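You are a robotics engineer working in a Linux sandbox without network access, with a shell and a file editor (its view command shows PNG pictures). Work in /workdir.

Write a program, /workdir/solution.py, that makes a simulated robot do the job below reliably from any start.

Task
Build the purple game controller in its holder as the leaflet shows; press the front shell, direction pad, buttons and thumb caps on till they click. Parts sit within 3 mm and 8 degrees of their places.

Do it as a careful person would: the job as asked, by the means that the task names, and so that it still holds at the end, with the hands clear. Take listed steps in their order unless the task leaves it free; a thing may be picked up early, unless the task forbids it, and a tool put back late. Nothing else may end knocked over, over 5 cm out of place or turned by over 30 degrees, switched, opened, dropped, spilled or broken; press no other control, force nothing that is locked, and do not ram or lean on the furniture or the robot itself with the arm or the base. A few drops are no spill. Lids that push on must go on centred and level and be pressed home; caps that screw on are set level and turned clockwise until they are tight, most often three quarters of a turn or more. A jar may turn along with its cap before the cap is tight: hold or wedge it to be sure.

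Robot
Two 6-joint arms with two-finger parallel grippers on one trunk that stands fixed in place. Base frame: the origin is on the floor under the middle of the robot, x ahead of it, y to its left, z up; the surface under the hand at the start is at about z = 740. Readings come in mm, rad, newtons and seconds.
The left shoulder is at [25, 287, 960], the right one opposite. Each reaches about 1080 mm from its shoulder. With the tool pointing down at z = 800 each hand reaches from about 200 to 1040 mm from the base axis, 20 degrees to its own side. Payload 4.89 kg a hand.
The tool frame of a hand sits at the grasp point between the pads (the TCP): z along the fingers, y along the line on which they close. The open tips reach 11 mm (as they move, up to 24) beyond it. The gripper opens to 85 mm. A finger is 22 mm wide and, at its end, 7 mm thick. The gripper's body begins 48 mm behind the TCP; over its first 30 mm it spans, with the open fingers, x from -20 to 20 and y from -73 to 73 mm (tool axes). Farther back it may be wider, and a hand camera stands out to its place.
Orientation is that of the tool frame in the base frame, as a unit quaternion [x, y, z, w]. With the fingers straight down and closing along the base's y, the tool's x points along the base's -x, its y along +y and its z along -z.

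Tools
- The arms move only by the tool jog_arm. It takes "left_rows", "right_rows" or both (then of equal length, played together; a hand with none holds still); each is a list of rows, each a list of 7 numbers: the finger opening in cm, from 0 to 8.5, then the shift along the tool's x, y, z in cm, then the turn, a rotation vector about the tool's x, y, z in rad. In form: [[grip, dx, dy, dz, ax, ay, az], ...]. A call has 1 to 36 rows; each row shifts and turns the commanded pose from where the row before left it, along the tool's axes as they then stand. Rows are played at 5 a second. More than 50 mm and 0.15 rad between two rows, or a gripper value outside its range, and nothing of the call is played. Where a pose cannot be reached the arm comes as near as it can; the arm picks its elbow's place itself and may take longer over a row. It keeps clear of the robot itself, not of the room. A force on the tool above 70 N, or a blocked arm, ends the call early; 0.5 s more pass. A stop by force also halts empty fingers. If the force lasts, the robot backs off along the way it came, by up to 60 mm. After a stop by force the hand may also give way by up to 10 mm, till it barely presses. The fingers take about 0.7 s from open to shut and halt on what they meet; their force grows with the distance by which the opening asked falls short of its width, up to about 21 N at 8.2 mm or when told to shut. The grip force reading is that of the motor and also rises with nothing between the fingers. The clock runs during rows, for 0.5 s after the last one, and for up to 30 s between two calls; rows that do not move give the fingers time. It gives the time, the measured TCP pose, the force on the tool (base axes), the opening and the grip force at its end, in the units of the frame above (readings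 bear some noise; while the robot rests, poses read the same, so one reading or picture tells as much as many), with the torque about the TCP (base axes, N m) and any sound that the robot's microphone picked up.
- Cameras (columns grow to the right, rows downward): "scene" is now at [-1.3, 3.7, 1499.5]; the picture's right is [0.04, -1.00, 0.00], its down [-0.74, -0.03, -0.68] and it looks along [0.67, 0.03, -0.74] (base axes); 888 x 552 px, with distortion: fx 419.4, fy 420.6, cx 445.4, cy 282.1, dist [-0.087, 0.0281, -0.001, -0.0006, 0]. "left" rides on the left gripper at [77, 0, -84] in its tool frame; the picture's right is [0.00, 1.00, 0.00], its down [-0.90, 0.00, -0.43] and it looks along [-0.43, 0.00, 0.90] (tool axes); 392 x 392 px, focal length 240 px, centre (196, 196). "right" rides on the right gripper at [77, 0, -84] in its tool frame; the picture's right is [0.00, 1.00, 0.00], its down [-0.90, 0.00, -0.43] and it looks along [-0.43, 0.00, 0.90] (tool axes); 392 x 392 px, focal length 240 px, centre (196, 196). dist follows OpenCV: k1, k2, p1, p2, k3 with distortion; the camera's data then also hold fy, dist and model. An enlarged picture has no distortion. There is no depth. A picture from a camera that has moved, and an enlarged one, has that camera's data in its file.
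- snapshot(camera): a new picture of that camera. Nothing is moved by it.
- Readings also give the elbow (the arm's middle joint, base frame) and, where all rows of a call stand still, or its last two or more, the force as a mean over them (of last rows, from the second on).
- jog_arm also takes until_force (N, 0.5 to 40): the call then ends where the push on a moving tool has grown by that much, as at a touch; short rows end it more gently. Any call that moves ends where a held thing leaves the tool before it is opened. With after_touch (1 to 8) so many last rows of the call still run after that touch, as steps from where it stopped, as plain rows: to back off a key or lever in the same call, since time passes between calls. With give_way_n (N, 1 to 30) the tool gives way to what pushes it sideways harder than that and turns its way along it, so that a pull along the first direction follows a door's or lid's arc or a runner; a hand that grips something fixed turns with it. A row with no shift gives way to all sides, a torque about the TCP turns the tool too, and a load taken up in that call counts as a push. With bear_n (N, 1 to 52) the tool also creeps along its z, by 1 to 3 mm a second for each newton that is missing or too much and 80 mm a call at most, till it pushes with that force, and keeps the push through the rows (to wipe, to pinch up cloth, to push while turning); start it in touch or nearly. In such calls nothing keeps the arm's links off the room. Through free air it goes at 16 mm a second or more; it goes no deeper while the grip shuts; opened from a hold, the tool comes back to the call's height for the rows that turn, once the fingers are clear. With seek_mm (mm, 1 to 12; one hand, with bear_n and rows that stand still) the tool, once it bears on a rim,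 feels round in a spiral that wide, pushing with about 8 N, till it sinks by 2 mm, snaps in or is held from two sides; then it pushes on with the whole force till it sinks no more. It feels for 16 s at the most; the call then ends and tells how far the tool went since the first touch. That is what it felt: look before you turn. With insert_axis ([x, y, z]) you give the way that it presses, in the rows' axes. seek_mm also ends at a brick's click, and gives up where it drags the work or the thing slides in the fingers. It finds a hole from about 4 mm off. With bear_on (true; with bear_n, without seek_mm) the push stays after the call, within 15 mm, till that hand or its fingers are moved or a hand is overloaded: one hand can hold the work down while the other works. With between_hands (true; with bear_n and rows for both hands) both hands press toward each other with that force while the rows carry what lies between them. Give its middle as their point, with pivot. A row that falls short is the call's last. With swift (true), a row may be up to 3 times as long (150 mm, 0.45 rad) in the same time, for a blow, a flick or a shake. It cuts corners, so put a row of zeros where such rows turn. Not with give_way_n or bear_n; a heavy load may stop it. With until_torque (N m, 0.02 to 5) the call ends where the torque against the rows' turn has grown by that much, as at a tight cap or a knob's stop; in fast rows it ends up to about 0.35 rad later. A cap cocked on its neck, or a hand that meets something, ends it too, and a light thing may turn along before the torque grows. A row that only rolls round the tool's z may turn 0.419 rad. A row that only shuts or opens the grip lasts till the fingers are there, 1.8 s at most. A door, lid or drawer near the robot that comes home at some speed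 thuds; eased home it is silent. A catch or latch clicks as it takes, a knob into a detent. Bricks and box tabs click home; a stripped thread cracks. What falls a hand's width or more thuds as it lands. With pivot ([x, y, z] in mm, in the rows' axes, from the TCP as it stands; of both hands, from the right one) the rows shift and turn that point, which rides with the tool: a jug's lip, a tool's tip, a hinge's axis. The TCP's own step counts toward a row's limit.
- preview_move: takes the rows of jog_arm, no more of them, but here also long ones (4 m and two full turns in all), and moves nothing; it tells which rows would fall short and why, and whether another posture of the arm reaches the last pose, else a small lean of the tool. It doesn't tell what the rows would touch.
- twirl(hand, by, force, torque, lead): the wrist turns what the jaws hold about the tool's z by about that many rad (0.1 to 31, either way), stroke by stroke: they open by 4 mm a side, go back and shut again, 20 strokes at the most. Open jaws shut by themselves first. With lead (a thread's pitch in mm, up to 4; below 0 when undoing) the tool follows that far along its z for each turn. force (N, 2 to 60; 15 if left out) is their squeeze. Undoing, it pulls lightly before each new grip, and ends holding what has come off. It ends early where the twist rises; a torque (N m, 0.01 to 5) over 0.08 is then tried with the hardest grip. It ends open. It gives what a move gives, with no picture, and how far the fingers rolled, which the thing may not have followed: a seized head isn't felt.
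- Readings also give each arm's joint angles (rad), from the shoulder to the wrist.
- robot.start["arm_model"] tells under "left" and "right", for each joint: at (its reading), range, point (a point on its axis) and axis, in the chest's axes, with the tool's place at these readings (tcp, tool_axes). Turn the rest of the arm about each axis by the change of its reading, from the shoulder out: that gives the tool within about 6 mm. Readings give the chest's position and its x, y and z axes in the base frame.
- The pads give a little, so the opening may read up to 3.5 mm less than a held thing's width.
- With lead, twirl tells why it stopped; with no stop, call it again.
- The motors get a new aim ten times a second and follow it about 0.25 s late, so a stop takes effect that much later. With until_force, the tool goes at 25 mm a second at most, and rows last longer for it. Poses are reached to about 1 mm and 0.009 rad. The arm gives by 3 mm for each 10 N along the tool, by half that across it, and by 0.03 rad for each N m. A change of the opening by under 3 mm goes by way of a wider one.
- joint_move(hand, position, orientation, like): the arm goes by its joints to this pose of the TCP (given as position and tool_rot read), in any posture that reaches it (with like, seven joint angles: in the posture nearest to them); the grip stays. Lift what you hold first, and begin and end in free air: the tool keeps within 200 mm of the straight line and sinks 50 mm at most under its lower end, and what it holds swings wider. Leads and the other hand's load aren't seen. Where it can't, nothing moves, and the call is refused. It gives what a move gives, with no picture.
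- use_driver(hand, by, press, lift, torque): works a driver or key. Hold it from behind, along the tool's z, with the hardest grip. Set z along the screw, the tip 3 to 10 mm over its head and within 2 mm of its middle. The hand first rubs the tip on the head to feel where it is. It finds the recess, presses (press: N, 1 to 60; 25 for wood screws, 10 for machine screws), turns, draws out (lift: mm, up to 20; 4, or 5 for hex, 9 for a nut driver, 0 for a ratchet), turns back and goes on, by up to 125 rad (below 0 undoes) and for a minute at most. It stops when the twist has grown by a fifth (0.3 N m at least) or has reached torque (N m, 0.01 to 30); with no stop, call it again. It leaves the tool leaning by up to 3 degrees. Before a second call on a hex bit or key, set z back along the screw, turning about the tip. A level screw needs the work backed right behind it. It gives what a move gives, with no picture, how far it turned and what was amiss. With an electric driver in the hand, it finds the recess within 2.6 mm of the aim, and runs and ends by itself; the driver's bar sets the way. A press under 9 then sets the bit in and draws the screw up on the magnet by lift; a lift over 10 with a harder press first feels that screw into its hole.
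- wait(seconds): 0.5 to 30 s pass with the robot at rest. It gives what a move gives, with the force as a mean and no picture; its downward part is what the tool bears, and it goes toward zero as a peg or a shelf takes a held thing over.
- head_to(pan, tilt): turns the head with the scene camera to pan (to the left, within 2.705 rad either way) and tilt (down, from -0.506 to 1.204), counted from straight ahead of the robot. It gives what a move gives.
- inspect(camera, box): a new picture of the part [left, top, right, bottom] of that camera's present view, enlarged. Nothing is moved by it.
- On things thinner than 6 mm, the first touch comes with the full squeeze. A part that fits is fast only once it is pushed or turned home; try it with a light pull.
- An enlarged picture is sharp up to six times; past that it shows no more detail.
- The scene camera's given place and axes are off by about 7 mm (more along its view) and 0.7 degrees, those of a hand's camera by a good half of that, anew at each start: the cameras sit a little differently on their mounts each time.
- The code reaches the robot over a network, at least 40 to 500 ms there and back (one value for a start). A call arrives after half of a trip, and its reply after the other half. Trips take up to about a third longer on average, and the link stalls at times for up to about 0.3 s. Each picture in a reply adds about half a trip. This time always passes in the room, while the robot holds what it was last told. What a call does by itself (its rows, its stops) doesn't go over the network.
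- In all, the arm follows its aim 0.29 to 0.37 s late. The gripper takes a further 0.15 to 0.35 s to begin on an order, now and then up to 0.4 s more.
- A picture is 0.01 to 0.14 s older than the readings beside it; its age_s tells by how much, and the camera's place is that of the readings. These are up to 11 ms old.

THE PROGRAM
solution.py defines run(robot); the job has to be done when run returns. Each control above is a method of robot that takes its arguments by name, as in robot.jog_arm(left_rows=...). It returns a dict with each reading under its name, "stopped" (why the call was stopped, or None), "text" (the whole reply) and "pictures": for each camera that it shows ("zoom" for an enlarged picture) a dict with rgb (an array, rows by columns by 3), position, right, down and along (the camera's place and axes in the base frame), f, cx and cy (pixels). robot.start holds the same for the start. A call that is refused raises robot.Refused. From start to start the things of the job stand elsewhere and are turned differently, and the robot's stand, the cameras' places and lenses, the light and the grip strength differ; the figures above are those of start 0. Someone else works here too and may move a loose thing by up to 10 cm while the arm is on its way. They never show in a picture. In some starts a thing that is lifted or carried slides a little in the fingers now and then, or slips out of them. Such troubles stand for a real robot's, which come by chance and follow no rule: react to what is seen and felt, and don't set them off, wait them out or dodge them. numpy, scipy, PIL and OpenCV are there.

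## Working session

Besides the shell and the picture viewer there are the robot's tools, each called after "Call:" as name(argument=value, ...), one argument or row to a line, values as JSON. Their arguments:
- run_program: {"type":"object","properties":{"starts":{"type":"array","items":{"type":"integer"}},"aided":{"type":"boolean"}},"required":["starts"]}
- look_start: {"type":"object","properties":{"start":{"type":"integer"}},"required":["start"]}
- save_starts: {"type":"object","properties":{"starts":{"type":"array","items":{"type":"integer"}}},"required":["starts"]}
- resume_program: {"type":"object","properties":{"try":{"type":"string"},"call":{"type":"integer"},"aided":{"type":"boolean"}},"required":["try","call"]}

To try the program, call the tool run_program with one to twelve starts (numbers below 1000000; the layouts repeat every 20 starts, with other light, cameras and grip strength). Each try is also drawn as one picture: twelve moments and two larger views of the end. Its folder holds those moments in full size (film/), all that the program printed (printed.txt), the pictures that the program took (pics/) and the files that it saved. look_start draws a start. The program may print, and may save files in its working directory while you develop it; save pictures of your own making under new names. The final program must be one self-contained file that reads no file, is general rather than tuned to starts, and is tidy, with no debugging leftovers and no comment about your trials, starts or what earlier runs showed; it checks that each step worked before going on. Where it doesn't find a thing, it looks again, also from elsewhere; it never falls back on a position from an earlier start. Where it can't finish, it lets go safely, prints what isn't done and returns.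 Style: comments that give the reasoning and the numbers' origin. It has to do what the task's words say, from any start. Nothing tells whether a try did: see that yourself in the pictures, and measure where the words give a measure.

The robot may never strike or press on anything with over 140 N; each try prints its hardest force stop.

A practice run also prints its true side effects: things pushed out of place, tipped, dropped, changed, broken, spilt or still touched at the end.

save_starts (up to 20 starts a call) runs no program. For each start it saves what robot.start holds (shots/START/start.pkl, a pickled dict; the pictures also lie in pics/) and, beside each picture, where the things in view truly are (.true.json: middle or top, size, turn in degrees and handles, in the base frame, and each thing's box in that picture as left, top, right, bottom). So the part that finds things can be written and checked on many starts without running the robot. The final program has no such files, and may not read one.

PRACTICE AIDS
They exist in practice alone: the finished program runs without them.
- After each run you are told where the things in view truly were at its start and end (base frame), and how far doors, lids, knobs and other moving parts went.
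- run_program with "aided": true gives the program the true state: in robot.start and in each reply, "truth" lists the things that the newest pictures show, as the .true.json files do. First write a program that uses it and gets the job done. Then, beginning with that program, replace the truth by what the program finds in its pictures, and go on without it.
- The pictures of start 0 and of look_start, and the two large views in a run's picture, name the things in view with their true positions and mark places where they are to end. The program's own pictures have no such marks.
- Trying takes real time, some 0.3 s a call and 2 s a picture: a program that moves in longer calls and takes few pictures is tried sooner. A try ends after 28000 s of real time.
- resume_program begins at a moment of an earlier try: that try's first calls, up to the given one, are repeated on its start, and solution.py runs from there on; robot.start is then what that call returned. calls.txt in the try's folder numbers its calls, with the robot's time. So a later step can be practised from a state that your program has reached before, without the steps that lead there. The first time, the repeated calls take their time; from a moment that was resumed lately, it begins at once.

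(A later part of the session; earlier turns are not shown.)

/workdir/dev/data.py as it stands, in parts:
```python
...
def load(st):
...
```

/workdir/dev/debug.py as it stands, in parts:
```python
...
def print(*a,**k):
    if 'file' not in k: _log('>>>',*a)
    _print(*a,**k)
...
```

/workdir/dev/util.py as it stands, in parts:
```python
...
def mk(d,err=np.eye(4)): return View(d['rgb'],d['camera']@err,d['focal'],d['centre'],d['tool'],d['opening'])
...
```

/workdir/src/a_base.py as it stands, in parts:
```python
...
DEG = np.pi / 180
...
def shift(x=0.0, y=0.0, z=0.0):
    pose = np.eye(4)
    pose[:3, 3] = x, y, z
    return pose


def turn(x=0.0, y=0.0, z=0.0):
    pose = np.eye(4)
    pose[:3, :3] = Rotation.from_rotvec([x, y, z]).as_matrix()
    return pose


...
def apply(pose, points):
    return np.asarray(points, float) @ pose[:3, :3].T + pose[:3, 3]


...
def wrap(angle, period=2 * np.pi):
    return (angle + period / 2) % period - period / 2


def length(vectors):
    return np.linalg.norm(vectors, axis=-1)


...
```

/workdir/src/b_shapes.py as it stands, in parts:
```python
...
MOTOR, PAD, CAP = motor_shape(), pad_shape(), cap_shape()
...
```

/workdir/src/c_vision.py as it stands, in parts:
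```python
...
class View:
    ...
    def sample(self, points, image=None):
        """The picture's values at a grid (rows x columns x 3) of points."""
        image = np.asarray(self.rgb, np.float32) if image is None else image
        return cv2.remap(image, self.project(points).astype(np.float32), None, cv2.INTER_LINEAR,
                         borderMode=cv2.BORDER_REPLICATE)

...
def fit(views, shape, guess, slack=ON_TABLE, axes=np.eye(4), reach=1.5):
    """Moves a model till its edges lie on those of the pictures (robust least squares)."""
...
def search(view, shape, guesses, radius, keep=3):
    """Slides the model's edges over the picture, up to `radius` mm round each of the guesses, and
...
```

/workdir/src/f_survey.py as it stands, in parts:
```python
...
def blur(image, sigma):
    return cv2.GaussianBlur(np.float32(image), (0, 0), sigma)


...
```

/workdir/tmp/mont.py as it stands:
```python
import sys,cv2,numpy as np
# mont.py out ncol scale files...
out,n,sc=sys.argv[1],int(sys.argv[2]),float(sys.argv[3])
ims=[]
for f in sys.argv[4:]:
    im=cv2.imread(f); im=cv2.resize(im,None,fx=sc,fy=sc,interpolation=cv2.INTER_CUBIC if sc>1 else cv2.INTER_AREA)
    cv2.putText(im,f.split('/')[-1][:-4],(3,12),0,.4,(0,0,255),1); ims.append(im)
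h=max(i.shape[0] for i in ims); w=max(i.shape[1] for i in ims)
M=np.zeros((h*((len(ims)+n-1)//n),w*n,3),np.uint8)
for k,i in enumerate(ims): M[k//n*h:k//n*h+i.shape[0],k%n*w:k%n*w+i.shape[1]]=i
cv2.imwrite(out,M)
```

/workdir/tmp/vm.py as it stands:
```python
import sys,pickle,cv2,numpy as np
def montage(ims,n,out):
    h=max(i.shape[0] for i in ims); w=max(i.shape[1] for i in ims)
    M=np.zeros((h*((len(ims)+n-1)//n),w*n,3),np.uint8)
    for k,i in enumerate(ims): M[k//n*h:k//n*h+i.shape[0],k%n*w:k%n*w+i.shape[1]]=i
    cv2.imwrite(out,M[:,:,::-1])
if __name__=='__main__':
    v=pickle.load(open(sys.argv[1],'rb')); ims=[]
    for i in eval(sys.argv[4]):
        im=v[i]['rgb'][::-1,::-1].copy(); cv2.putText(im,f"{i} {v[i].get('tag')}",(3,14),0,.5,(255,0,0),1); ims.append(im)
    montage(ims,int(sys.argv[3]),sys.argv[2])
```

View /workdir/tmp/m.png

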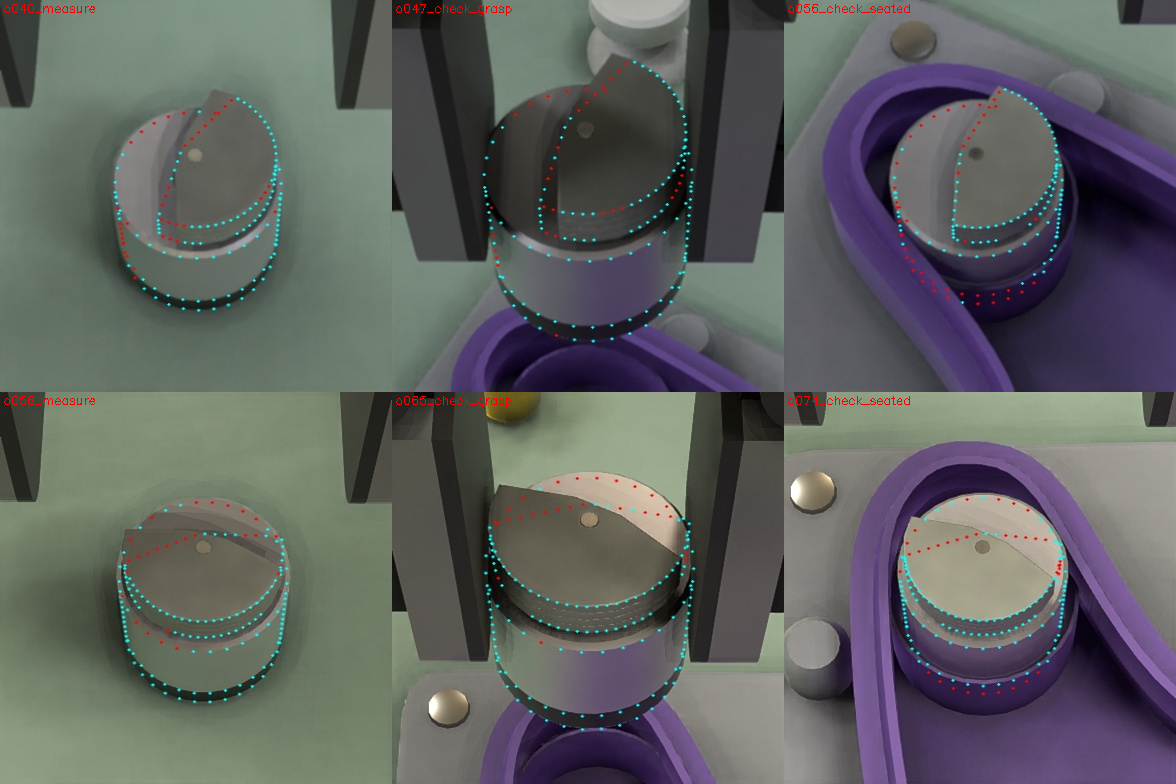

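```bash
cd /workdir && for s in 47 52 50; do echo == $s; grep -B5 -A6 "STOP.*held thing" runs/016_start$s/log.txt | cut -c1-170 | grep -v stock; done; for r in 015_start38 016_start42 016_start44 016_start49 016_start51 016_start54; do echo == $r; grep -B1 "no longer sits" runs/$r/log.txt | cut -c1-150; done
```

```text
== 47
[128 223.4] plan front shell right yaw -69 room [41.47]
[130 236.6] measure locate 0.99 d(tool) [-1.06  1.43  0.  ] [ 0.   0.  -0.4] [ 737.69 -320.6   740.  ] yaw -68.2 tilt 0.0
[130 236.6] measure locate_propped 0.97 d(tool) [-1.1   1.51  0.05] [-0.3 -0.3 -0.4] [ 737.79 -320.6   739.95] yaw -68.2 tilt 0.4
[130 236.6] plan front shell right yaw -68 room [40.47]
[136 249.4] STOP stopped in row 9 (right hand): the held thing left the tool; the commanded pose is now the measured one [ 702.2 -251.   843.8]
[136 249.4] >>> board: the arm stopped in row 9 (right hand): the held thing left the tool; the commanded pose is now the measured one
[148 254.7] plan front shell right yaw -71 room [42.04]
[150 267.4] measure locate 0.98 d(tool) [-0.86  0.97 -0.  ] [ 0.   0.  -0.4] [ 729.99 -312.86  740.  ] yaw -70.5 tilt 0.0
[150 267.4] measure locate_propped 0.98 d(tool) [-0.88  1.   -0.07] [-0.2 -0.4 -0.5] [ 730.02 -312.87  740.07] yaw -70.5 tilt 0.4
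[150 267.4] plan front shell right yaw -71 room [42.04]
== 52
[108 170.1] >>> board: in place
[108 170.1] plan front shell right yaw -3 room [13.98]
[111 177.9] measure locate 1.00 d(tool) [0.12 0.47 0.  ] [ 0.  -0.   0.4] [ 690.08 -205.23  740.  ] yaw 176.6 tilt 0.0
[111 177.9] measure locate_propped 0.99 d(tool) [-0.11  0.42  0.35] [ 0.2 -0.5  0.4] [ 690.31 -205.3   739.65] yaw 176.6 tilt 0.5
[111 177.9] plan front shell right yaw -3 room [13.98]
[117 187.7] STOP stopped in row 1 (right hand): the held thing left the tool; the commanded pose is now the measured one [ 689.6 -223.   778.5]
[117 187.7] >>> front shell: the arm stopped in row 1 (right hand): the held thing left the tool; the commanded pose is now the measured one
[130 194.3] plan front shell right yaw -4 room [32.65]
[132 203.6] measure locate 1.00 d(tool) [-0.06  0.51  0.  ] [-0.  -0.   0.3] [ 691.36 -203.89  740.  ] yaw 175.8 tilt 0.0
[132 203.6] measure locate_propped 0.98 d(tool) [-0.28  0.43  0.22] [ 0.2 -0.6  0.3] [ 691.56 -203.98  739.79] yaw 175.8 tilt 0.6
[132 203.6] plan front shell right yaw -4 room [33.25]
== 50
[121 181.8] plan left motor left yaw 0 room [31.]
[128 192.7] check_grasp fit 0.85 d(tool) [ 0.2   0.1  -0.01] [ 0.  -0.  -0.1] 
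[129 192.7] check_holder fit 0.79 d(tool) [0.12 0.09 0.  ] [ 0.  0. -0.] 
[131 195.7] STOP stopped in row 4 (left hand): the force on the tool changed by as much as was asked; the commanded pose now lies on the row's line, as far along as the t
[131 195.7] >>> left motor: the arm stopped in row 4 (left hand): the force on the tool changed by as much as was asked; the commanded pose now lies on the row's line, as
[132 199.3] STOP stopped in row 12 (left hand): the held thing left the tool; the commanded pose is now the measured one [749.2  89.7 816.2]
[132 199.3] >>> Stopped: the arm stopped in row 12 (left hand): the held thing left the tool; the commanded pose is now the measured one.
[132 199.3] >>> Not done: left motor, right motor, battery, board, front shell, direction pad, white button, yellow button, pink button, teal button, orange button, left 
== 015_start38
[240 375.6] check_grasp fit 0.46 d(tool) [-0.73 -0.07 -0.  ] [-0. -0. -0.] 
[240 375.6] >>> teal button: it no longer sits in the fingers as it was gripped
== 016_start42
[327 480.7] check_grasp fit 0.71 d(tool) [ 1.36 -0.07  0.  ] [-0.  0. -0.] 
[327 480.7] >>> right thumb cap: it no longer sits in the fingers as it was gripped
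== 016_start44
[64 119.4] check_grasp fit 0.81 d(tool) [-1.57  0.25 -0.02] [ 0.   0.  -0.4] 
[64 119.4] >>> right motor: it no longer sits in the fingers as it was gripped
== 016_start49
[65 116.2] check_grasp fit 0.78 d(tool) [-1.42 -0.01 -0.01] [ 0.   0.  -1.7] 
[65 116.2] >>> right motor: it no longer sits in the fingers as it was gripped
== 016_start51
[301 501.1] check_grasp fit 0.77 d(tool) [-1.42  0.01 -0.  ] [ 0. -0. -0.] 
[301 501.1] >>> orange button: it no longer sits in the fingers as it was gripped
== 016_start54
[66 105.1] check_grasp fit 0.65 d(tool) [-1.44 -0.17 -0.01] [-0.   0.  -0.3] 
[66 105.1] >>> right motor: it no longer sits in the fingers as it was gripped
```

```bash
cd /workdir && for r in 016_start51 016_start54; do echo == $r; grep -B4 -A4 "fingers closed to" runs/$r/log.txt | cut -c1-170| grep -v stock; done; echo == 42;  grep -B4 -A6 "STOP" runs/016_start42/log.txt | cut -c1-170| grep -v stock; for s in 41 42 49 44; do echo == $s; tail -24 runs/016_start$s/log.txt | grep -E "bear|HEARD|>>>" | cut -c1-120; done
```

```text
== 016_start51
[178 300.8] plan white button left yaw 45 room [10.79]
[180 310.9] measure locate 1.00 d(tool) [-0.42 -0.13  0.  ] [ 0. -0.  0.] [534.55  -1.87 740.  ] yaw -0.0 tilt 0.0
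[180 310.9] plan white button left yaw 45 room [10.98]
[184 317.6] >>> white button: the fingers closed to 0.0 mm, not to its 12 mm
[197 324.9] plan white button left yaw 0 room [35.35]
[199 334.6] measure locate 0.98 d(tool) [-0.24 -0.43 -0.  ] [ 0.  0. -0.] [527.76  67.33 740.  ] yaw 0.0 tilt 0.0
[199 334.6] plan white button left yaw 0 room [35.35]
== 016_start54
[231 359.1] >>> yellow button: in place
[231 359.1] plan pink button right yaw -15 room [10.6]
[233 361.6] measure locate 1.00 d(tool) [ 0.68 -0.59  0.  ] [ 0.  0. -0.] [577.47  86.72 740.  ] yaw 0.0 tilt 0.0
[233 361.6] plan pink button right yaw -15 room [11.6]
[237 367.6] >>> pink button: the fingers closed to 0.0 mm, not to its 12 mm
[250 374.9] plan pink button right yaw 0 room [62.35]
[252 382.9] measure locate 1.00 d(tool) [ 0.86 -0.58  0.  ] [-0. -0.  0.] [502.97  43.03 740.  ] yaw -0.0 tilt 0.0
[252 382.9] plan pink button right yaw -0 room [63.35]
== 42
[110 163.8] plan front shell right yaw -73 room [26.47]
[113 171.4] measure locate 0.98 d(tool) [0.12 0.43 0.  ] [ 0.   0.  -0.1] [ 750. -175.  740.] yaw 107.1 tilt 0.0
[113 171.4] measure locate_propped 0.98 d(tool) [ 0.17  0.35 -0.12] [ 0.2 -0.1 -0.1] [ 749.91 -174.97  740.12] yaw 107.1 tilt 0.3
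[113 171.4] plan front shell right yaw -73 room [26.47]
[115 174.8] STOP stopped in row 6 (right hand): the force on the tool changed by as much as was asked; the commanded pose now lies on the row's line, as far along as the 
[115 174.8] >>> front shell: the arm stopped in row 6 (right hand): the force on the tool changed by as much as was asked; the commanded pose now lies on the row's line, 
[128 181.1] plan front shell right yaw -74 room [29.18]
[130 189.2] measure locate 0.98 d(tool) [-0.07  0.42  0.  ] [-0.  -0.  -0.1] [ 777.08 -207.47  740.  ] yaw 106.3 tilt 0.0
[130 189.2] measure locate_propped 0.98 d(tool) [-0.07  0.42 -0.2 ] [-0.  -0.2 -0.1] [ 777.09 -207.47  740.2 ] yaw 106.3 tilt 0.2
[130 189.2] plan front shell right yaw -74 room [29.18]
== 41
[274 427.6] bear 2 [49.33 36.4  43.08] yaw 89.8 tilt 0.3 [ 0.8  0.5 -0.2]
[275 429.4] bear 5 [49.43 36.45 42.88] yaw 89.8 tilt 0.4 [-2.   0.2  4.2]
[276 430.9] >>> orange button: in place
[290 452.2] bear 3 [-22.81   6.35  33.86] yaw 89.9 tilt 0.0 [-0.4 -0.1  1. ]
[291 453.8] HEARD snap
[297 462.8] bear 3 [-22.5    6.81  52.66] yaw 89.9 tilt 0.4 [-0.6 -0.2  2.5]
[298 464.6] bear 7 [-22.4    6.81  52.56] yaw 89.9 tilt 0.4 [-0.6  0.9  6.8]
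[299 466.0] >>> left thumb cap: in place
[313 487.5] bear 3 [23.    6.91 34.16] yaw 89.8 tilt 0.0 [ 1.1 -0.1  1. ]
[320 499.0] bear 3 [23.28  6.4  52.86] yaw 89.8 tilt 0.1 [ 0.3 -0.5  2.9]
[321 500.8] bear 7 [23.13  6.85 52.46] yaw 89.8 tilt 0.1 [-0.7 -0.6  8.3]
[322 502.6] HEARD snap
[322 502.6] bear 12 [23.53  6.65 51.26] yaw 89.8 tilt 0.2 [-0.6  1.1 10.8]
[323 504.0] >>> right thumb cap: in place
== 42
[309 452.3] bear 3 [-23.27   6.4   33.81] yaw 89.9 tilt 0.0 [-0.1  0.4  1.2]
[310 453.8] HEARD snap
[316 462.2] bear 3 [-22.66   6.4   52.81] yaw 90.1 tilt 0.1 [-1.2 -0.8  2.6]
[317 463.9] bear 7 [-22.72   6.55  52.71] yaw 90.1 tilt 0.3 [-1.8 -0.9  7.4]
[318 465.2] >>> left thumb cap: in place
[327 480.7] >>> right thumb cap: it no longer sits in the fingers as it was gripped
[330 491.3] bear 3 [  -0.2  -125.48    0.04] yaw 0.2 tilt 0.2 [-1.4  0.6  3.7]
[347 517.6] bear 3 [22.86  6.54 33.79] yaw 0.0 tilt 0.0 [ 0.2 -0.5  0.3]
[354 527.8] bear 3 [22.87  6.49 52.68] yaw 89.8 tilt 0.3 [-0.5  0.6  2.2]
[355 529.5] bear 7 [23.07  6.69 52.48] yaw 89.8 tilt 0.3 [-1.2  0.1  6.1]
[356 531.2] HEARD snap
[356 531.2] bear 12 [23.07  6.89 51.38] yaw 89.8 tilt 0.3 [-2.9  1.  12.3]
[357 532.5] >>> right thumb cap: in place
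== 49
[297 531.7] bear 2 [49.22 36.48 42.8 ] yaw 90.3 tilt 0.2 [0.9 0.5 3.6]
[298 533.7] bear 5 [49.22 36.48 42.7 ] yaw 90.3 tilt 0.2 [-0.4  0.5  5.4]
[299 535.2] >>> orange button: in place
[314 559.6] bear 3 [-22.87   6.4   33.97] yaw 90.0 tilt 0.0 [-0.4  0.6 -1.1]
[321 572.3] bear 3 [-22.56   6.58  52.97] yaw 90.0 tilt 0.3 [-0.1  1.2  2.1]
[322 574.3] bear 7 [-22.66   6.88  52.67] yaw 90.0 tilt 0.3 [-0.3  0.5  7.5]
[323 576.3] HEARD snap
[323 576.3] bear 12 [-22.36   6.88  51.37] yaw 90.0 tilt 0.3 [-1.9  2.  11.5]
[324 577.9] >>> left thumb cap: in place
[339 603.5] bear 3 [22.55  7.05 34.34] yaw 90.1 tilt 0.0 [ 0.2 -0.3  1.7]
[340 605.4] HEARD snap
[346 615.5] bear 3 [22.69  6.72 53.04] yaw 90.1 tilt 0.4 [-0.6  0.3  4.2]
[347 617.5] bear 7 [22.79  6.82 52.94] yaw 90.1 tilt 0.4 [-2.3  1.8  6.4]
[348 619.0] >>> right thumb cap: in place
== 44
[291 532.2] bear 5 [48.59 36.31 42.85] yaw 89.8 tilt 0.1 [-0.4  1.2  4. ]
[292 533.8] >>> orange button: in place
[306 557.7] bear 3 [-22.95   6.92  33.53] yaw 90.1 tilt 0.0 [0.2 0.1 0. ]
[313 569.5] bear 3 [-22.49   7.16  52.63] yaw 90.0 tilt 0.2 [-0.3 -0.9  2.4]
[314 571.5] bear 7 [-22.54   7.26  52.43] yaw 90.0 tilt 0.2 [-1.6  0.7  6. ]
[315 573.5] HEARD snap
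[315 573.5] bear 12 [-22.59   7.06  51.23] yaw 90.0 tilt 0.2 [-2.2  2.  12.8]
[316 575.1] >>> left thumb cap: in place
[331 601.8] bear 3 [23.09  6.7  33.39] yaw 179.8 tilt 0.0 [-0.5  0.3 -0.2]
[338 614.3] bear 3 [23.07  6.41 52.49] yaw 89.8 tilt 0.2 [0.9 0.9 3.4]
[339 616.3] bear 7 [23.47  6.81 52.39] yaw 89.8 tilt 0.2 [-0.6  0.4  5.8]
[340 618.3] HEARD snap
[340 618.3] bear 12 [23.32  7.06 51.29] yaw 89.8 tilt 0.3 [-2.8 -0.2 11. ]
[341 619.8] >>> right thumb cap: in place
```

```bash
cd /workdir && sed -n 56,66p runs/016_start44/calls.txt | cut -c1-330; python3 tmp/mont.py tmp/m.png 3 1 runs/015_start38/o240_check_grasp.jpg runs/016_start42/o327_check_grasp.jpg runs/016_start44/o064_check_grasp.jpg runs/016_start49/o065_check_grasp.jpg runs/016_start51/o301_check_grasp.jpg runs/016_start54/o066_check_grasp.jpg; grep -h "check_grasp" runs/01[56]_*/log.txt | sed 's/.*d(tool) \[//' | awk '{print $1}' | python3 -c "
import sys,numpy as np
x=np.array([float(l) for l in sys.stdin]); print(len(x),x.mean(),x.std(),np.histogram(x,np.arange(-1.8,1.9,.3))[0])"
```

```text
56 104.5 s jog_arm
57 104.8 s inspect
58 106.7 s jog_arm
59 108.9 s jog_arm
60 110.1 s joint_move
61 112.2 s jog_arm
62 114.4 s jog_arm
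63 119.4 s jog_arm
64 119.8 s inspect
65 122.9 s jog_arm
66 125.3 s jog_arm
178 -0.11825842696629212 0.45042027884801716 [ 1  3  4 12 36 54 41 19  5  2  1  0]
```

View /workdir/tmp/m.png

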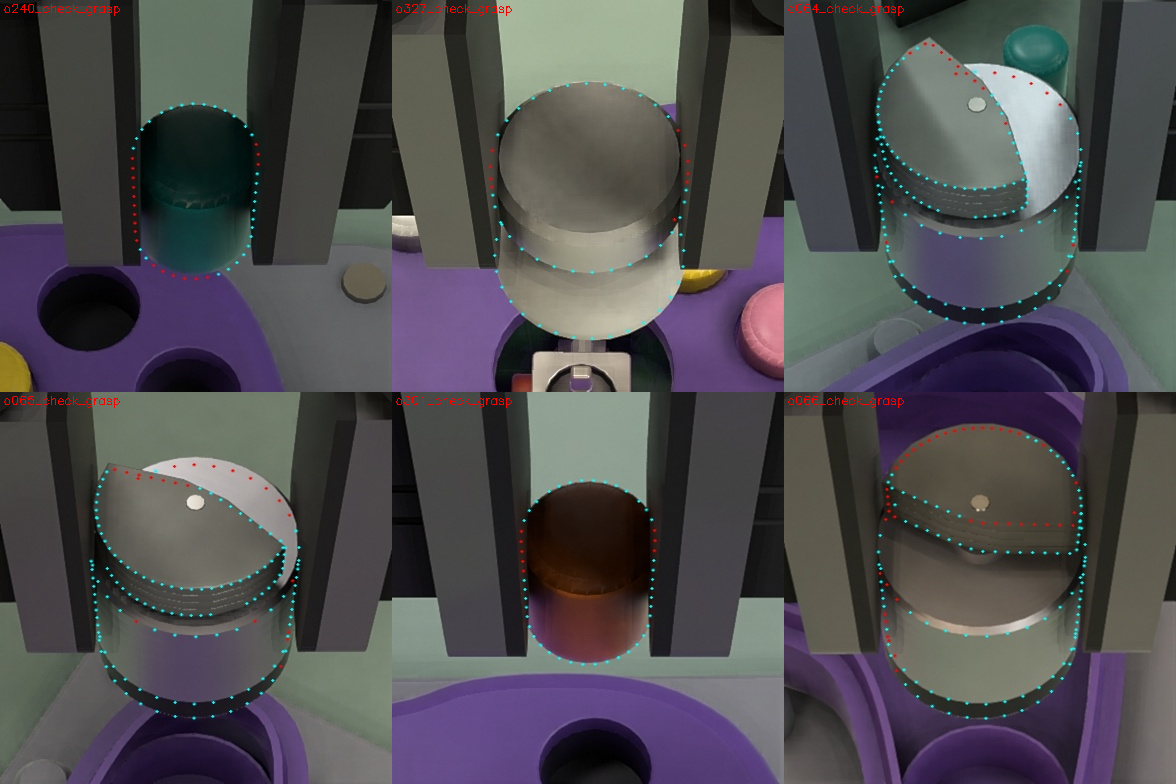

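```bash
cd /workdir && cat > dev/stats.py <<'E'
import sys,re,glob,collections,numpy as np
S=collections.defaultdict(list); tries=collections.Counter()
for f in sorted(sum((glob.glob(f'runs/{p}_*/log.txt') for p in sys.argv[1:]),[])):
    part=None; nb=0
    for l in open(f):
        m=re.search(r'\] plan (.*) (left|right) yaw',l)
        if m: part=m.group(1).split()[-1]; nb=0
        m=re.search(r'\] (\w+) (fit|locate|locate_propped) ([\d.]+) d\(tool\) \[([^\]]*)\] \[([^\]]*)\]',l)
        if m: S[m.group(1),m.group(2),part].append([float(m.group(3))]+[float(x) for x in m.group(4).split()+m.group(5).split()])
        if re.search(r'\] bear 3 ',l) and 'HELD' in l+'HELD':
            nb+=1
            z=float(re.search(r'bear 3 \[([^\]]*)\]',l).group(1).split()[2])
            if nb>1 and not (part=='shell' and z>35) and not(part=='cap' and z>48): print(f,part,l.strip()[:90])
for k in sorted(S):
    a=np.array(S[k]); print(k,len(a),'support',np.sort(a[:,0])[:3],np.median(a[:,0]),'mean',a[:,1:3].mean(0).round(2),'sd',a[:,1:3].std(0).round(2),'yaw sd',a[:,6].std().round(1))
E
python3 dev/stats.py 015 016; python3 tmp/mont.py tmp/m.png 2 0.75 runs/016_start47/o038_survey.jpg $(ls runs/016_start47/o1*_survey.jpg | head -1);  grep -A3 "battery: in place" runs/016_start47/log.txt | cut -c1-300;
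```

```text
runs/016_start47/log.txt battery [93 179.8] bear 3 [ 0.06 19.21 13.06] yaw 0.2 tilt 0.0 [-0.8  0.3  2.8]
runs/016_start47/log.txt battery [96 184.8] bear 3 [ 0.14 17.22 12.95] yaw 0.2 tilt 0.0 [0.3 0.1 2.7]
runs/016_start47/log.txt battery [99 189.6] bear 3 [ 1.04 18.02 13.16] yaw 0.2 tilt 0.0 [-0.5  0.   3.7]
runs/016_start47/log.txt battery [103 195.8] bear 3 [-0.74 18.02 13.16] yaw 0.2 tilt 0.0 [-0.8  0.2  3.2]
runs/016_start47/log.txt battery [107 202.0] bear 3 [ 0.13 19.95 12.87] yaw 0.2 tilt 0.9 [-1.   1.2  4.1]
runs/016_start47/log.txt battery [110 207.0] bear 3 [ 0.14 16.52 13.15] yaw 0.2 tilt 0.0 [ 0.  -0.2  2.2]
runs/016_start47/log.txt battery [114 213.1] bear 3 [ 0.63 18.8   8.37] yaw 0.2 tilt 0.7 [-0.1  0.1  1. ]
runs/016_start49/log.txt battery [106 192.5] bear 3 [-0.12 17.33 12.22] yaw 0.2 tilt 0.0 [-1.2  0.8  2.3]
runs/016_start49/log.txt battery [110 198.5] bear 3 [ 0.08 18.87  8.73] yaw 0.1 tilt 0.6 [-0.3  0.9  2.8]
runs/016_start51/log.txt battery [92 157.1] bear 3 [-0.38 18.6   8.13] yaw 0.2 tilt 0.0 [-0.9  0.5  1.3]
runs/016_start54/log.txt battery [109 173.8] bear 3 [ 0.09 17.46 12.99] yaw 0.2 tilt 0.0 [0.3 0.8 3.5]
runs/016_start54/log.txt battery [113 178.9] bear 3 [ 0.19 18.8   8.8 ] yaw 0.2 tilt 0.4 [-0.2  0.9  2.6]
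('check_grasp', 'fit', 'battery') 13 support [0.82 0.83 0.83] 0.94 mean [-0.11  0.02] sd [0.45 0.07] yaw sd 0.3
('check_grasp', 'fit', 'board') 12 support [0.84 0.85 0.86] 0.905 mean [-0.07  0.  ] sd [0.3  0.09] yaw sd 0.2
('check_grasp', 'fit', 'button') 62 support [0.46 0.54 0.57] 0.77 mean [-0.17  0.02] sd [0.41 0.19] yaw sd 0.0
('check_grasp', 'fit', 'cap') 25 support [0.68 0.71 0.73] 0.81 mean [0.24 0.02] sd [0.45 0.1 ] yaw sd 0.0
('check_grasp', 'fit', 'motor') 42 support [0.65 0.73 0.76] 0.85 mean [-0.26  0.02] sd [0.47 0.11] yaw sd 1.6
('check_grasp', 'fit', 'pad') 12 support [0.59 0.65 0.66] 0.74 mean [-0.24 -0.03] sd [0.42 0.06] yaw sd 0.4
('check_grasp', 'fit', 'shell') 12 support [0.62 0.75 0.75] 0.785 mean [-0.02 -0.  ] sd [0.24 0.13] yaw sd 0.2
('check_holder', 'fit', 'battery') 13 support [0.8  0.8  0.83] 0.85 mean [ 0.01 -0.05] sd [0.28 0.21] yaw sd 0.1
('check_holder', 'fit', 'board') 12 support [0.34 0.36 0.41] 0.645 mean [0.12 0.11] sd [0.26 0.23] yaw sd 0.0
('check_holder', 'fit', 'button') 60 support [0.65 0.66 0.66] 0.865 mean [ 0.07 -0.01] sd [0.21 0.18] yaw sd 0.1
('check_holder', 'fit', 'cap') 24 support [0.59 0.64 0.66] 0.685 mean [-0.06  0.04] sd [0.23 0.11] yaw sd 0.1
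('check_holder', 'fit', 'motor') 39 support [0.64 0.67 0.75] 0.93 mean [ 0.03 -0.03] sd [0.32 0.28] yaw sd 0.1
('check_holder', 'fit', 'pad') 12 support [0.84 0.85 0.86] 0.865 mean [-0.07 -0.06] sd [0.31 0.25] yaw sd 0.1
('check_holder', 'fit', 'shell') 12 support [0.09 0.11 0.11] 0.14 mean [0.28 0.11] sd [0.51 0.27] yaw sd 0.0
('check_seated', 'fit', 'battery') 13 support [0.76 0.8  0.8 ] 0.87 mean [-0.09 -0.  ] sd [0.35 0.26] yaw sd 0.2
('check_seated', 'fit', 'board') 12 support [0.88 0.91 0.92] 0.94 mean [-0.26 -0.02] sd [0.54 0.26] yaw sd 0.2
('check_seated', 'fit', 'motor') 30 support [0.63 0.66 0.68] 0.75 mean [ 0.07 -0.04] sd [0.4  0.32] yaw sd 3.6
('measure', 'locate', 'battery') 13 support [0.93 0.94 0.94] 0.95 mean [ 0.18 -0.3 ] sd [0.65 0.79] yaw sd 0.1
('measure', 'locate', 'board') 13 support [0.24 0.34 0.38] 0.98 mean [-0.82  2.09] sd [3.14 5.26] yaw sd 3.1
('measure', 'locate', 'button') 65 support [0.34 0.81 0.84] 0.99 mean [-0.16 -0.04] sd [0.54 0.95] yaw sd 0.0
('measure', 'locate', 'cap') 26 support [0.07 0.91 0.91] 0.96 mean [-0.5 -0.9] sd [2.88 1.96] yaw sd 0.0
('measure', 'locate', 'motor') 48 support [0.03 0.04 0.08] 0.81 mean [-1.78  0.22] sd [4.73 4.17] yaw sd 38.2
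('measure', 'locate', 'pad') 12 support [0.79 0.79 0.81] 0.87 mean [0.11 0.06] sd [0.66 0.88] yaw sd 0.4
('measure', 'locate', 'shell') 20 support [0.98 0.98 0.98] 0.99 mean [-0.1  -0.13] sd [0.54 0.95] yaw sd 0.2
('measure', 'locate_propped', 'board') 13 support [0.91 0.94 0.97] 0.99 mean [0.8  1.81] sd [3.4  4.85] yaw sd 2.1
('measure', 'locate_propped', 'shell') 20 support [0.97 0.97 0.98] 0.98 mean [-0.09 -0.1 ] sd [0.56 0.94] yaw sd 0.2
[117 217.1] >>> battery: in place
[128 223.4] stock {'board': None, 'front shell': (735, -320), 'direction pad': (600, 49), 'white button': (621, -8), 'yellow button': (500, -80), 'pink button': (584, -134), 'teal button': (578, -73), 'orange button': (685, 108), 'left thumb cap': (725, 82), 'right thumb cap': (657, 33)}
[128 223.4] plan front shell right yaw -69 room [41.47]
[130 236.6] measure locate 0.99 d(tool) [-1.06  1.43  0.  ] [ 0.   0.  -0.4] [ 737.69 -320.6   740.  ] yaw -68.2 tilt 0.0
```

View /workdir/tmp/m.png

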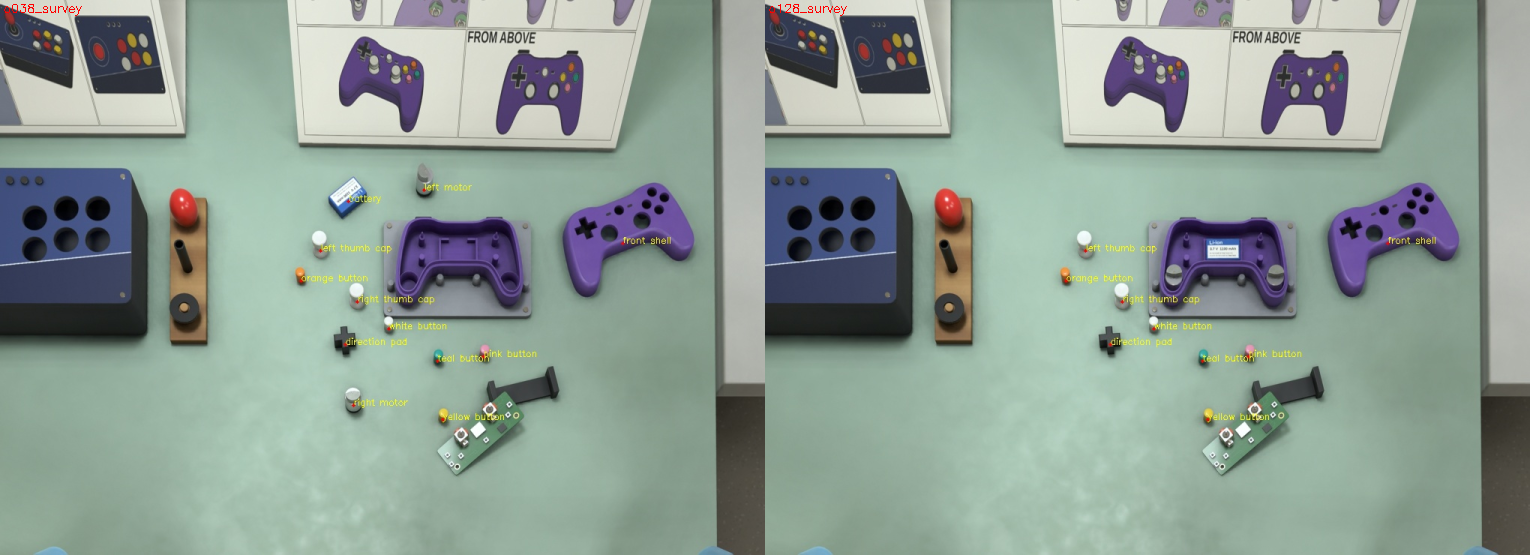

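```bash
cd /workdir && ls shots | head -30 | tr '\n' ' '; ls shots/0 shots/0/pics; head -c 600 shots/0/pics/*scene.true.json; echo; cat dev/util.py; grep -h -A7 "plan battery" runs/01[56]_*/log.txt | grep "bear 3" | cut -c1-70
```

```text
0 1 10 107 11 113 12 13 14 15 16 17 18 19 2 3 4 5 6 7 8 9 shots/0:
pics
start.pkl

shots/0/pics:
000_left.json
000_left.png
000_left.true.json
000_right.json
000_right.png
000_right.true.json
000_scene.json
000_scene.png
000_scene.true.json
{"time_s": 0.0, "things": [{"name": "rumble motor", "centre": [762.0, 183.0, 752.0], "size": [22.0, 21.0, 25.0], "yaw": 173.0, "tilt": 0, "foot_top_z": [740.0, 765.0], "box": [383, 251, 393, 263]}, {"name": "rumble motor", "centre": [906.0, 193.0, 752.0], "size": [22.0, 21.0, 25.0], "yaw": 151.0, "tilt": 0, "foot_top_z": [740.0, 765.0], "box": [388, 216, 396, 225]}, {"name": "battery pack", "centre": [573.0, 214.0, 744.0], "size": [44.0, 28.0, 9.0], "yaw": -30.0, "tilt": 0, "foot_top_z": [740.0, 749.0], "box": [352, 307, 375, 328]}, {"name": "stick board", "centre": [628.0, -241.0, 750.0], "si
import sys,pickle,glob,time; sys.path[:0]=['/workdir','/workdir/tmp']
from solution import *
import solution as S
from vm import montage
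np.set_printoptions(suppress=True,precision=2,linewidth=170)
def mk(d,err=np.eye(4)): return View(d['rgb'],d['camera']@err,d['focal'],d['centre'],d['tool'],d['opening'])
def overlay(v,shape,pose,text='',k=1):
    im=cv2.resize(v.rgb,None,fx=k,fy=k,interpolation=cv2.INTER_CUBIC)
    at,ac,off,tr=match_edges(v,shape,pose,.4)
    for q,o,t in zip((v.project(at)+.5)*k-.5,off,tr):
        cv2.circle(im,(int(q[0]*16),int(q[1]*16)),16,(0,255,255) if t>.5 and abs(o)<.28 else (255,0,0),-1,cv2.LINE_AA,4)
    if v.tool is not None: im=im[::-1,::-1].copy()
    cv2.putText(im,text,(3,14),0,.5,(255,0,0),1); return im
def desc(p): return f"{p[:3,3].round(2)} yaw {heading(p)/DEG:.2f} tilt {tilt(p)/DEG:.1f}"
[88 138.6] bear 3 [-0.22 17.81  8.51] yaw 0.0 tilt 0.0 [-0.5  0.1  1.3
[89 130.0] bear 3 [ 0.35 18.02  8.52] yaw 0.3 tilt 0.0 [-0.1  0.6  0.9
[124 188.3] bear 3 [ 0.06 18.3   8.46] yaw -0.2 tilt 0.0 [-0.6  0.5  1
[89 137.9] bear 3 [-0.21 18.16  8.18] yaw -0.2 tilt 0.0 [0.2 0.4 0.7]
[88 138.7] bear 3 [ 0.08 17.73  8.46] yaw 0.2 tilt 0.0 [-0.3  0.5  0.4
[89 132.3] bear 3 [-0.13 17.76  8.3 ] yaw 0.3 tilt 0.0 [-0.1  0.1  2.5
[102 190.8] bear 3 [ 0.11 18.35  8.68] yaw 0.0 tilt 0.0 [-1.5  0.4  2.
[104 192.4] bear 3 [-0.37 18.13  8.91] yaw 0.3 tilt 0.0 [-0.4  0.1  2.
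[89 173.8] bear 3 [-0.24 17.71 13.36] yaw 0.2 tilt 0.0 [-0.8  0.8  4. 
[93 179.8] bear 3 [ 0.06 19.21 13.06] yaw 0.2 tilt 0.0 [-0.8  0.3  2.8
[96 184.8] bear 3 [ 0.14 17.22 12.95] yaw 0.2 tilt 0.0 [0.3 0.1 2.7]
[99 189.6] bear 3 [ 1.04 18.02 13.16] yaw 0.2 tilt 0.0 [-0.5  0.   3.7
[103 195.8] bear 3 [-0.74 18.02 13.16] yaw 0.2 tilt 0.0 [-0.8  0.2  3.
[102 186.6] bear 3 [ 0.18 17.65 12.62] yaw 0.2 tilt 0.0 [-0.9 -0.2  3.
[106 192.5] bear 3 [-0.12 17.33 12.22] yaw 0.2 tilt 0.0 [-1.2  0.8  2.
[110 198.5] bear 3 [ 0.08 18.87  8.73] yaw 0.1 tilt 0.6 [-0.3  0.9  2.
[89 152.7] bear 3 [ 0.04 18.08 11.33] yaw 0.3 tilt 1.0 [ 0.5  0.7 -0.8
[92 157.1] bear 3 [-0.38 18.6   8.13] yaw 0.2 tilt 0.0 [-0.9  0.5  1.3
[87 138.0] bear 3 [-0.1  17.9   9.46] yaw 0.1 tilt 0.0 [-0.3  0.7 -0.4
[105 168.8] bear 3 [-0.17 18.15 13.1 ] yaw 0.2 tilt 0.7 [0.2 0.6 2.2]
[109 173.8] bear 3 [ 0.09 17.46 12.99] yaw 0.2 tilt 0.0 [0.3 0.8 3.5]
[113 178.9] bear 3 [ 0.19 18.8   8.8 ] yaw 0.2 tilt 0.4 [-0.2  0.9  2.
```

```bash
cd /workdir && cat > dev/views.py <<'E'
from util import *
import json,re
def stream(run):
    out={}
    with open(f'/workdir/runs/{run}/views.pkl','rb') as f:
        while True:
            try: d=pickle.load(f)
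            except EOFError: break
            out[d['n']]=d
    return out
def truth(st): return json.load(open(f'/workdir/shots/{st%20}/pics/000_scene.true.json'))['things']
def events(run):
    part=None
    for l in open(f'/workdir/runs/{run}/log.txt'):
        m=re.search(r'\] plan (.*) (left|right) yaw',l)
        if m: part=m.group(1)
        m=re.match(r'\[(\d+) [\d.]+\] (\w+) (fit|locate) ([\d.]+) d\(tool\) \[([^\]]*)\] \[([^\]]*)\] ?(?:\[([^\]]*)\] yaw ([-\d.]+))?',l)
        if m: yield dict(n=int(m.group(1)),who=m.group(2),part=part,support=float(m.group(4)),pos=m.group(7) and np.array(m.group(7).split(),float),yaw=m.group(8) and float(m.group(8)))
E
cat > dev/motor_data.py <<'E'
from views import *
import os
D=[]
for run in sorted(os.listdir('/workdir/runs')):
    if run[:3] not in('015','016'): continue
    st=int(run.split('start')[1]); V=stream(run); T=[t for t in truth(st) if 'motor' in t['name']]; dy=None
    for e in events(run):
        if 'motor' not in e['part']: continue
        d=V[e['n']]
        if e['who']=='measure':
            t=[t for t in T if length(np.array(t['centre'][:2])-e['pos'][:2])<3]; dy=None
            if t:
                dy=wrap((t[0]['yaw']-e['yaw'])*DEG); D.append((run,'measure',d,shift(*e['pos'])@turn(z=t[0]['yaw']*DEG)))
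        if e['who']=='check_grasp' and dy is not None: D.append((run,'grasp',d,d['tool']@d['held']@turn(z=dy)))
pickle.dump(D,open('/workdir/tmp/motors.pkl','wb')); print(len(D))
# rectified top views in the part frame
ims=[];acc=[]
for run,who,d,p in D:
    v=mk(d); p=fit([v],MOTOR,p,np.array([5,5,1e-3,1e-5,1e-5,1e-5])).pose
    g=np.mgrid[12:-12:240j,-12:12:240j]; pts=np.dstack([g[1],g[0],0*g[0]+24.6])
    im=v.sample(apply(p,pts)); gr=np.hypot(*np.gradient(blur(im.mean(2),1))); acc.append(np.minimum(gr,2))
    if who=='measure': ims.append(im.astype('u1'))
m=np.mean(acc,0); m=np.uint8(255*m/m.max())
cv2.imwrite('/workdir/tmp/acc.png',cv2.resize(m,None,fx=3,fy=3))
ims=[cv2.resize(i,(170,170),interpolation=cv2.INTER_AREA) for i in ims[:24]]
big=np.vstack([np.hstack(ims[i*6:i*6+6]) for i in range(4)])
cv2.imwrite('/workdir/tmp/m.png',np.hstack([big[:,:,::-1],np.dstack([cv2.resize(m,(680,680))]*3)]))
E
cd dev && python3 motor_data.py
```

```text
Traceback (most recent call last):
  File "/workdir/dev/motor_data.py", line 15, in <module>
    pickle.dump(D,open('/workdir/tmp/motors.pkl','wb')); print(len(D))
                                                         ~~~~~^^^^^^^^
  File "/workdir/solution.py", line 1232, in print
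    if 'file' not in k: _log('>>>',*a)
                        ~~~~^^^^^^^^^^
  File "/workdir/solution.py", line 1228, in _log
    def _log(*a): print(f"[{_N[0]} {_J[0].link.readings.get('clock')}]",*a,file=_F,flush=True)
                                    ~~^^^
IndexError: list index out of range
```

View /workdir/tmp/m.png

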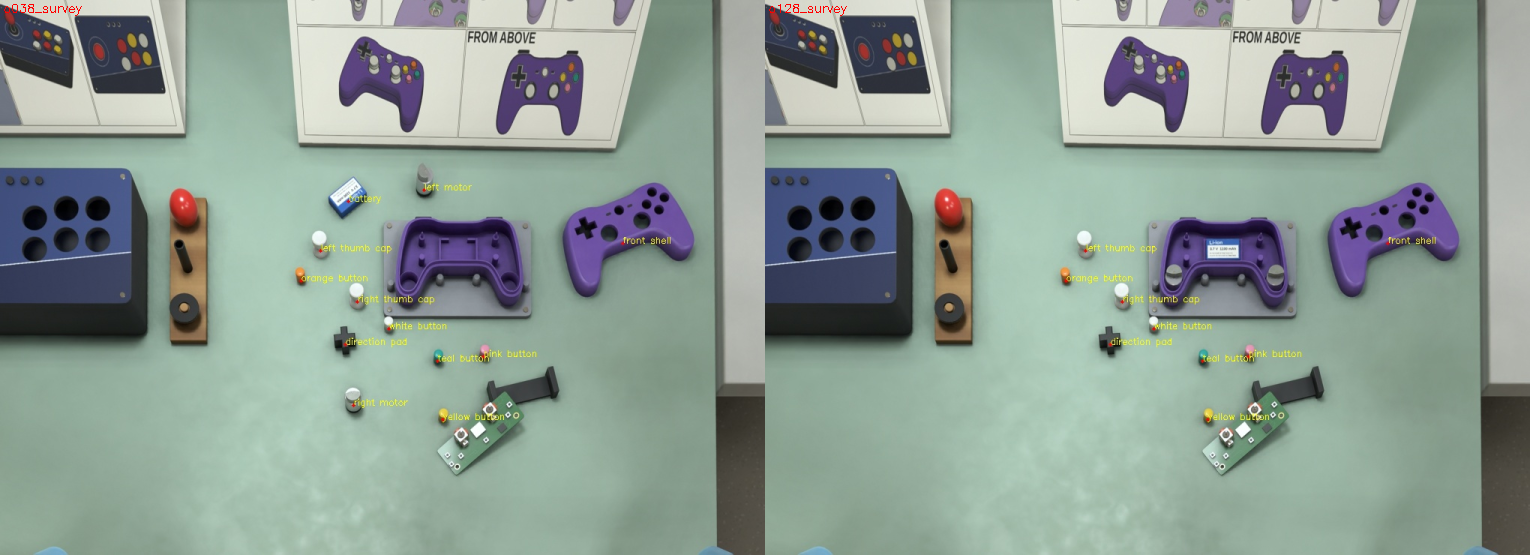

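```bash
cd /workdir && cat > build.sh <<'E'
#!/bin/sh
cd /workdir; cat src/*.py > tmp/plain.py; cat src/*.py "$@" > solution.py; python3 -m py_compile solution.py; cd tmp; python3 -c "import plain"
E
sed -i 's/from solution import \*/from plain import */; s/import solution as S/import plain as S/' dev/util.py && ./build.sh dev/debug.py && rm -f dev/log.txt dev/views.pkl log.txt views.pkl; cd dev && python3 motor_data.py
```

```text
62
```

View /workdir/tmp/m.png

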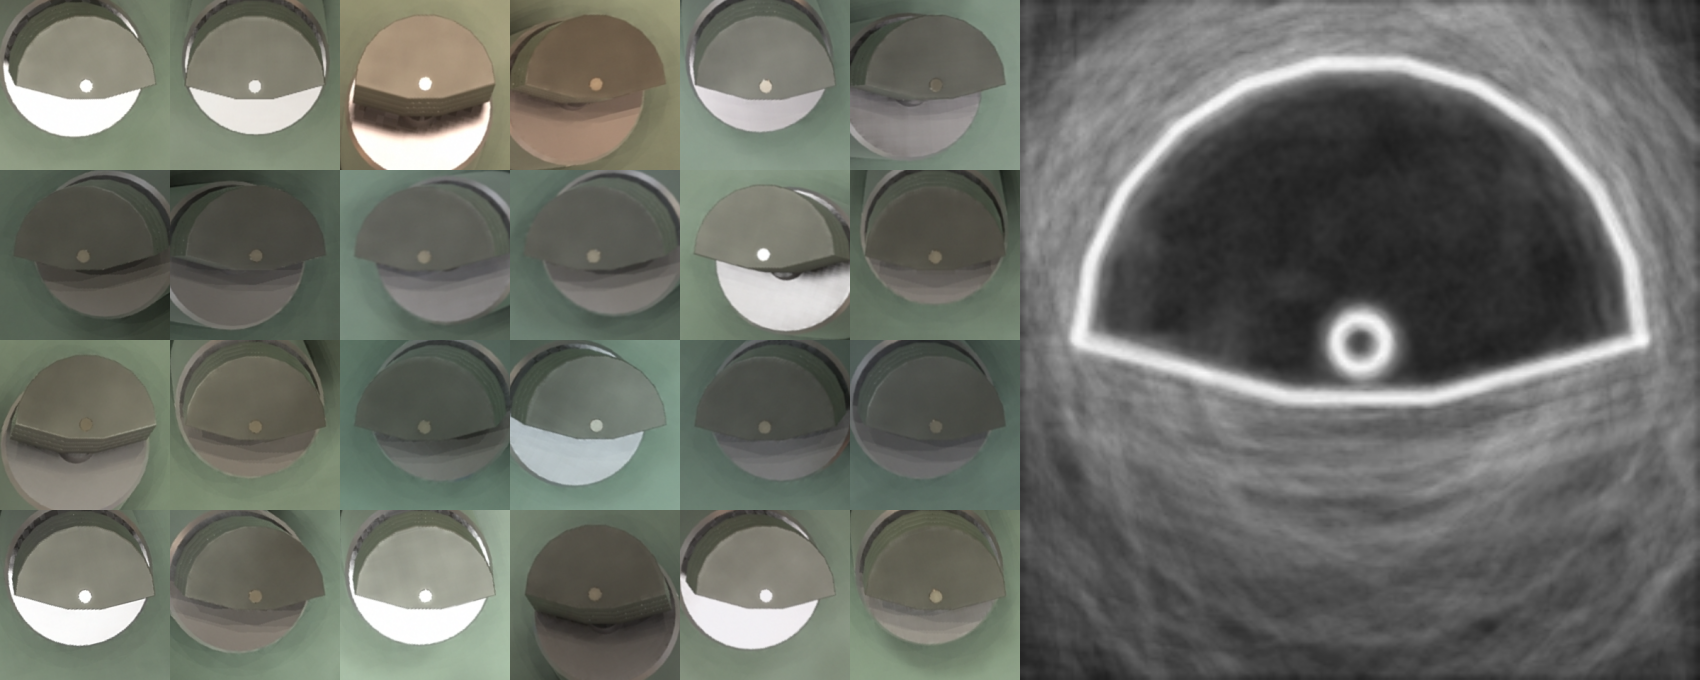

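```bash
cd /workdir && cat > dev/t11.py <<'E'
from views import *
D=pickle.load(open('/workdir/tmp/motors.pkl','rb'))
# (r,z) accumulation for rings, on the near and the far side
rs,zs=np.arange(8.5,11.6,.05),np.arange(-1,26,.05)
acc=np.zeros((2,len(zs),len(rs)))
for run,who,d,p in D:
    v=mk(d); p=fit([v],MOTOR,p,np.array([5,5,1e-3,1e-5,1e-5,1e-5])).pose
    g=np.minimum(np.hypot(*np.gradient(blur(v.rgb.mean(2),.7))),4)
    for k,angs in enumerate((np.arange(200,340,6),np.arange(10,170,6))):
        for a in angs*DEG:
            pts=np.dstack([rs[None]*np.cos(a)+0*zs[:,None],rs[None]*np.sin(a)+0*zs[:,None],zs[:,None]+0*rs[None]])
            acc[k]+=v.sample(apply(p,pts),g)
for k in (0,1):
    a=acc[k]/acc[k].max(); mx=(a==ndimage.maximum_filter(a,7))&(a>.5)
    print([(round(rs[j],2),round(zs[i],2),round(a[i,j],2)) for i,j in zip(*np.nonzero(mx))])
E
cd dev; python3 t11.py | sed 's/np.float64//g'
```

```text
[((11.05), (1.35), (0.63)), ((11.15), (4.85), (0.64)), ((11.0), (18.2), (0.93)), ((10.45), (18.95), (1.0))]
[((11.55), (1.15), (0.56)), ((11.05), (1.5), (0.86)), ((11.0), (4.7), (0.88)), ((8.5), (14.25), (0.56)), ((8.5), (14.65), (0.56)), ((9.2), (15.3), (0.54)), ((8.75), (15.95), (0.59)), ((11.0), (18.3), (0.71)), ((10.35), (18.75), (0.77)), ((10.0), (20.25), (0.73)), ((10.85), (20.5), (0.67)), ((10.75), (21.65), (0.66)), ((11.25), (22.25), (0.66)), ((11.0), (22.8), (0.69)), ((10.65), (23.55), (0.65)), ((9.85), (24.7), (1.0))]
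```

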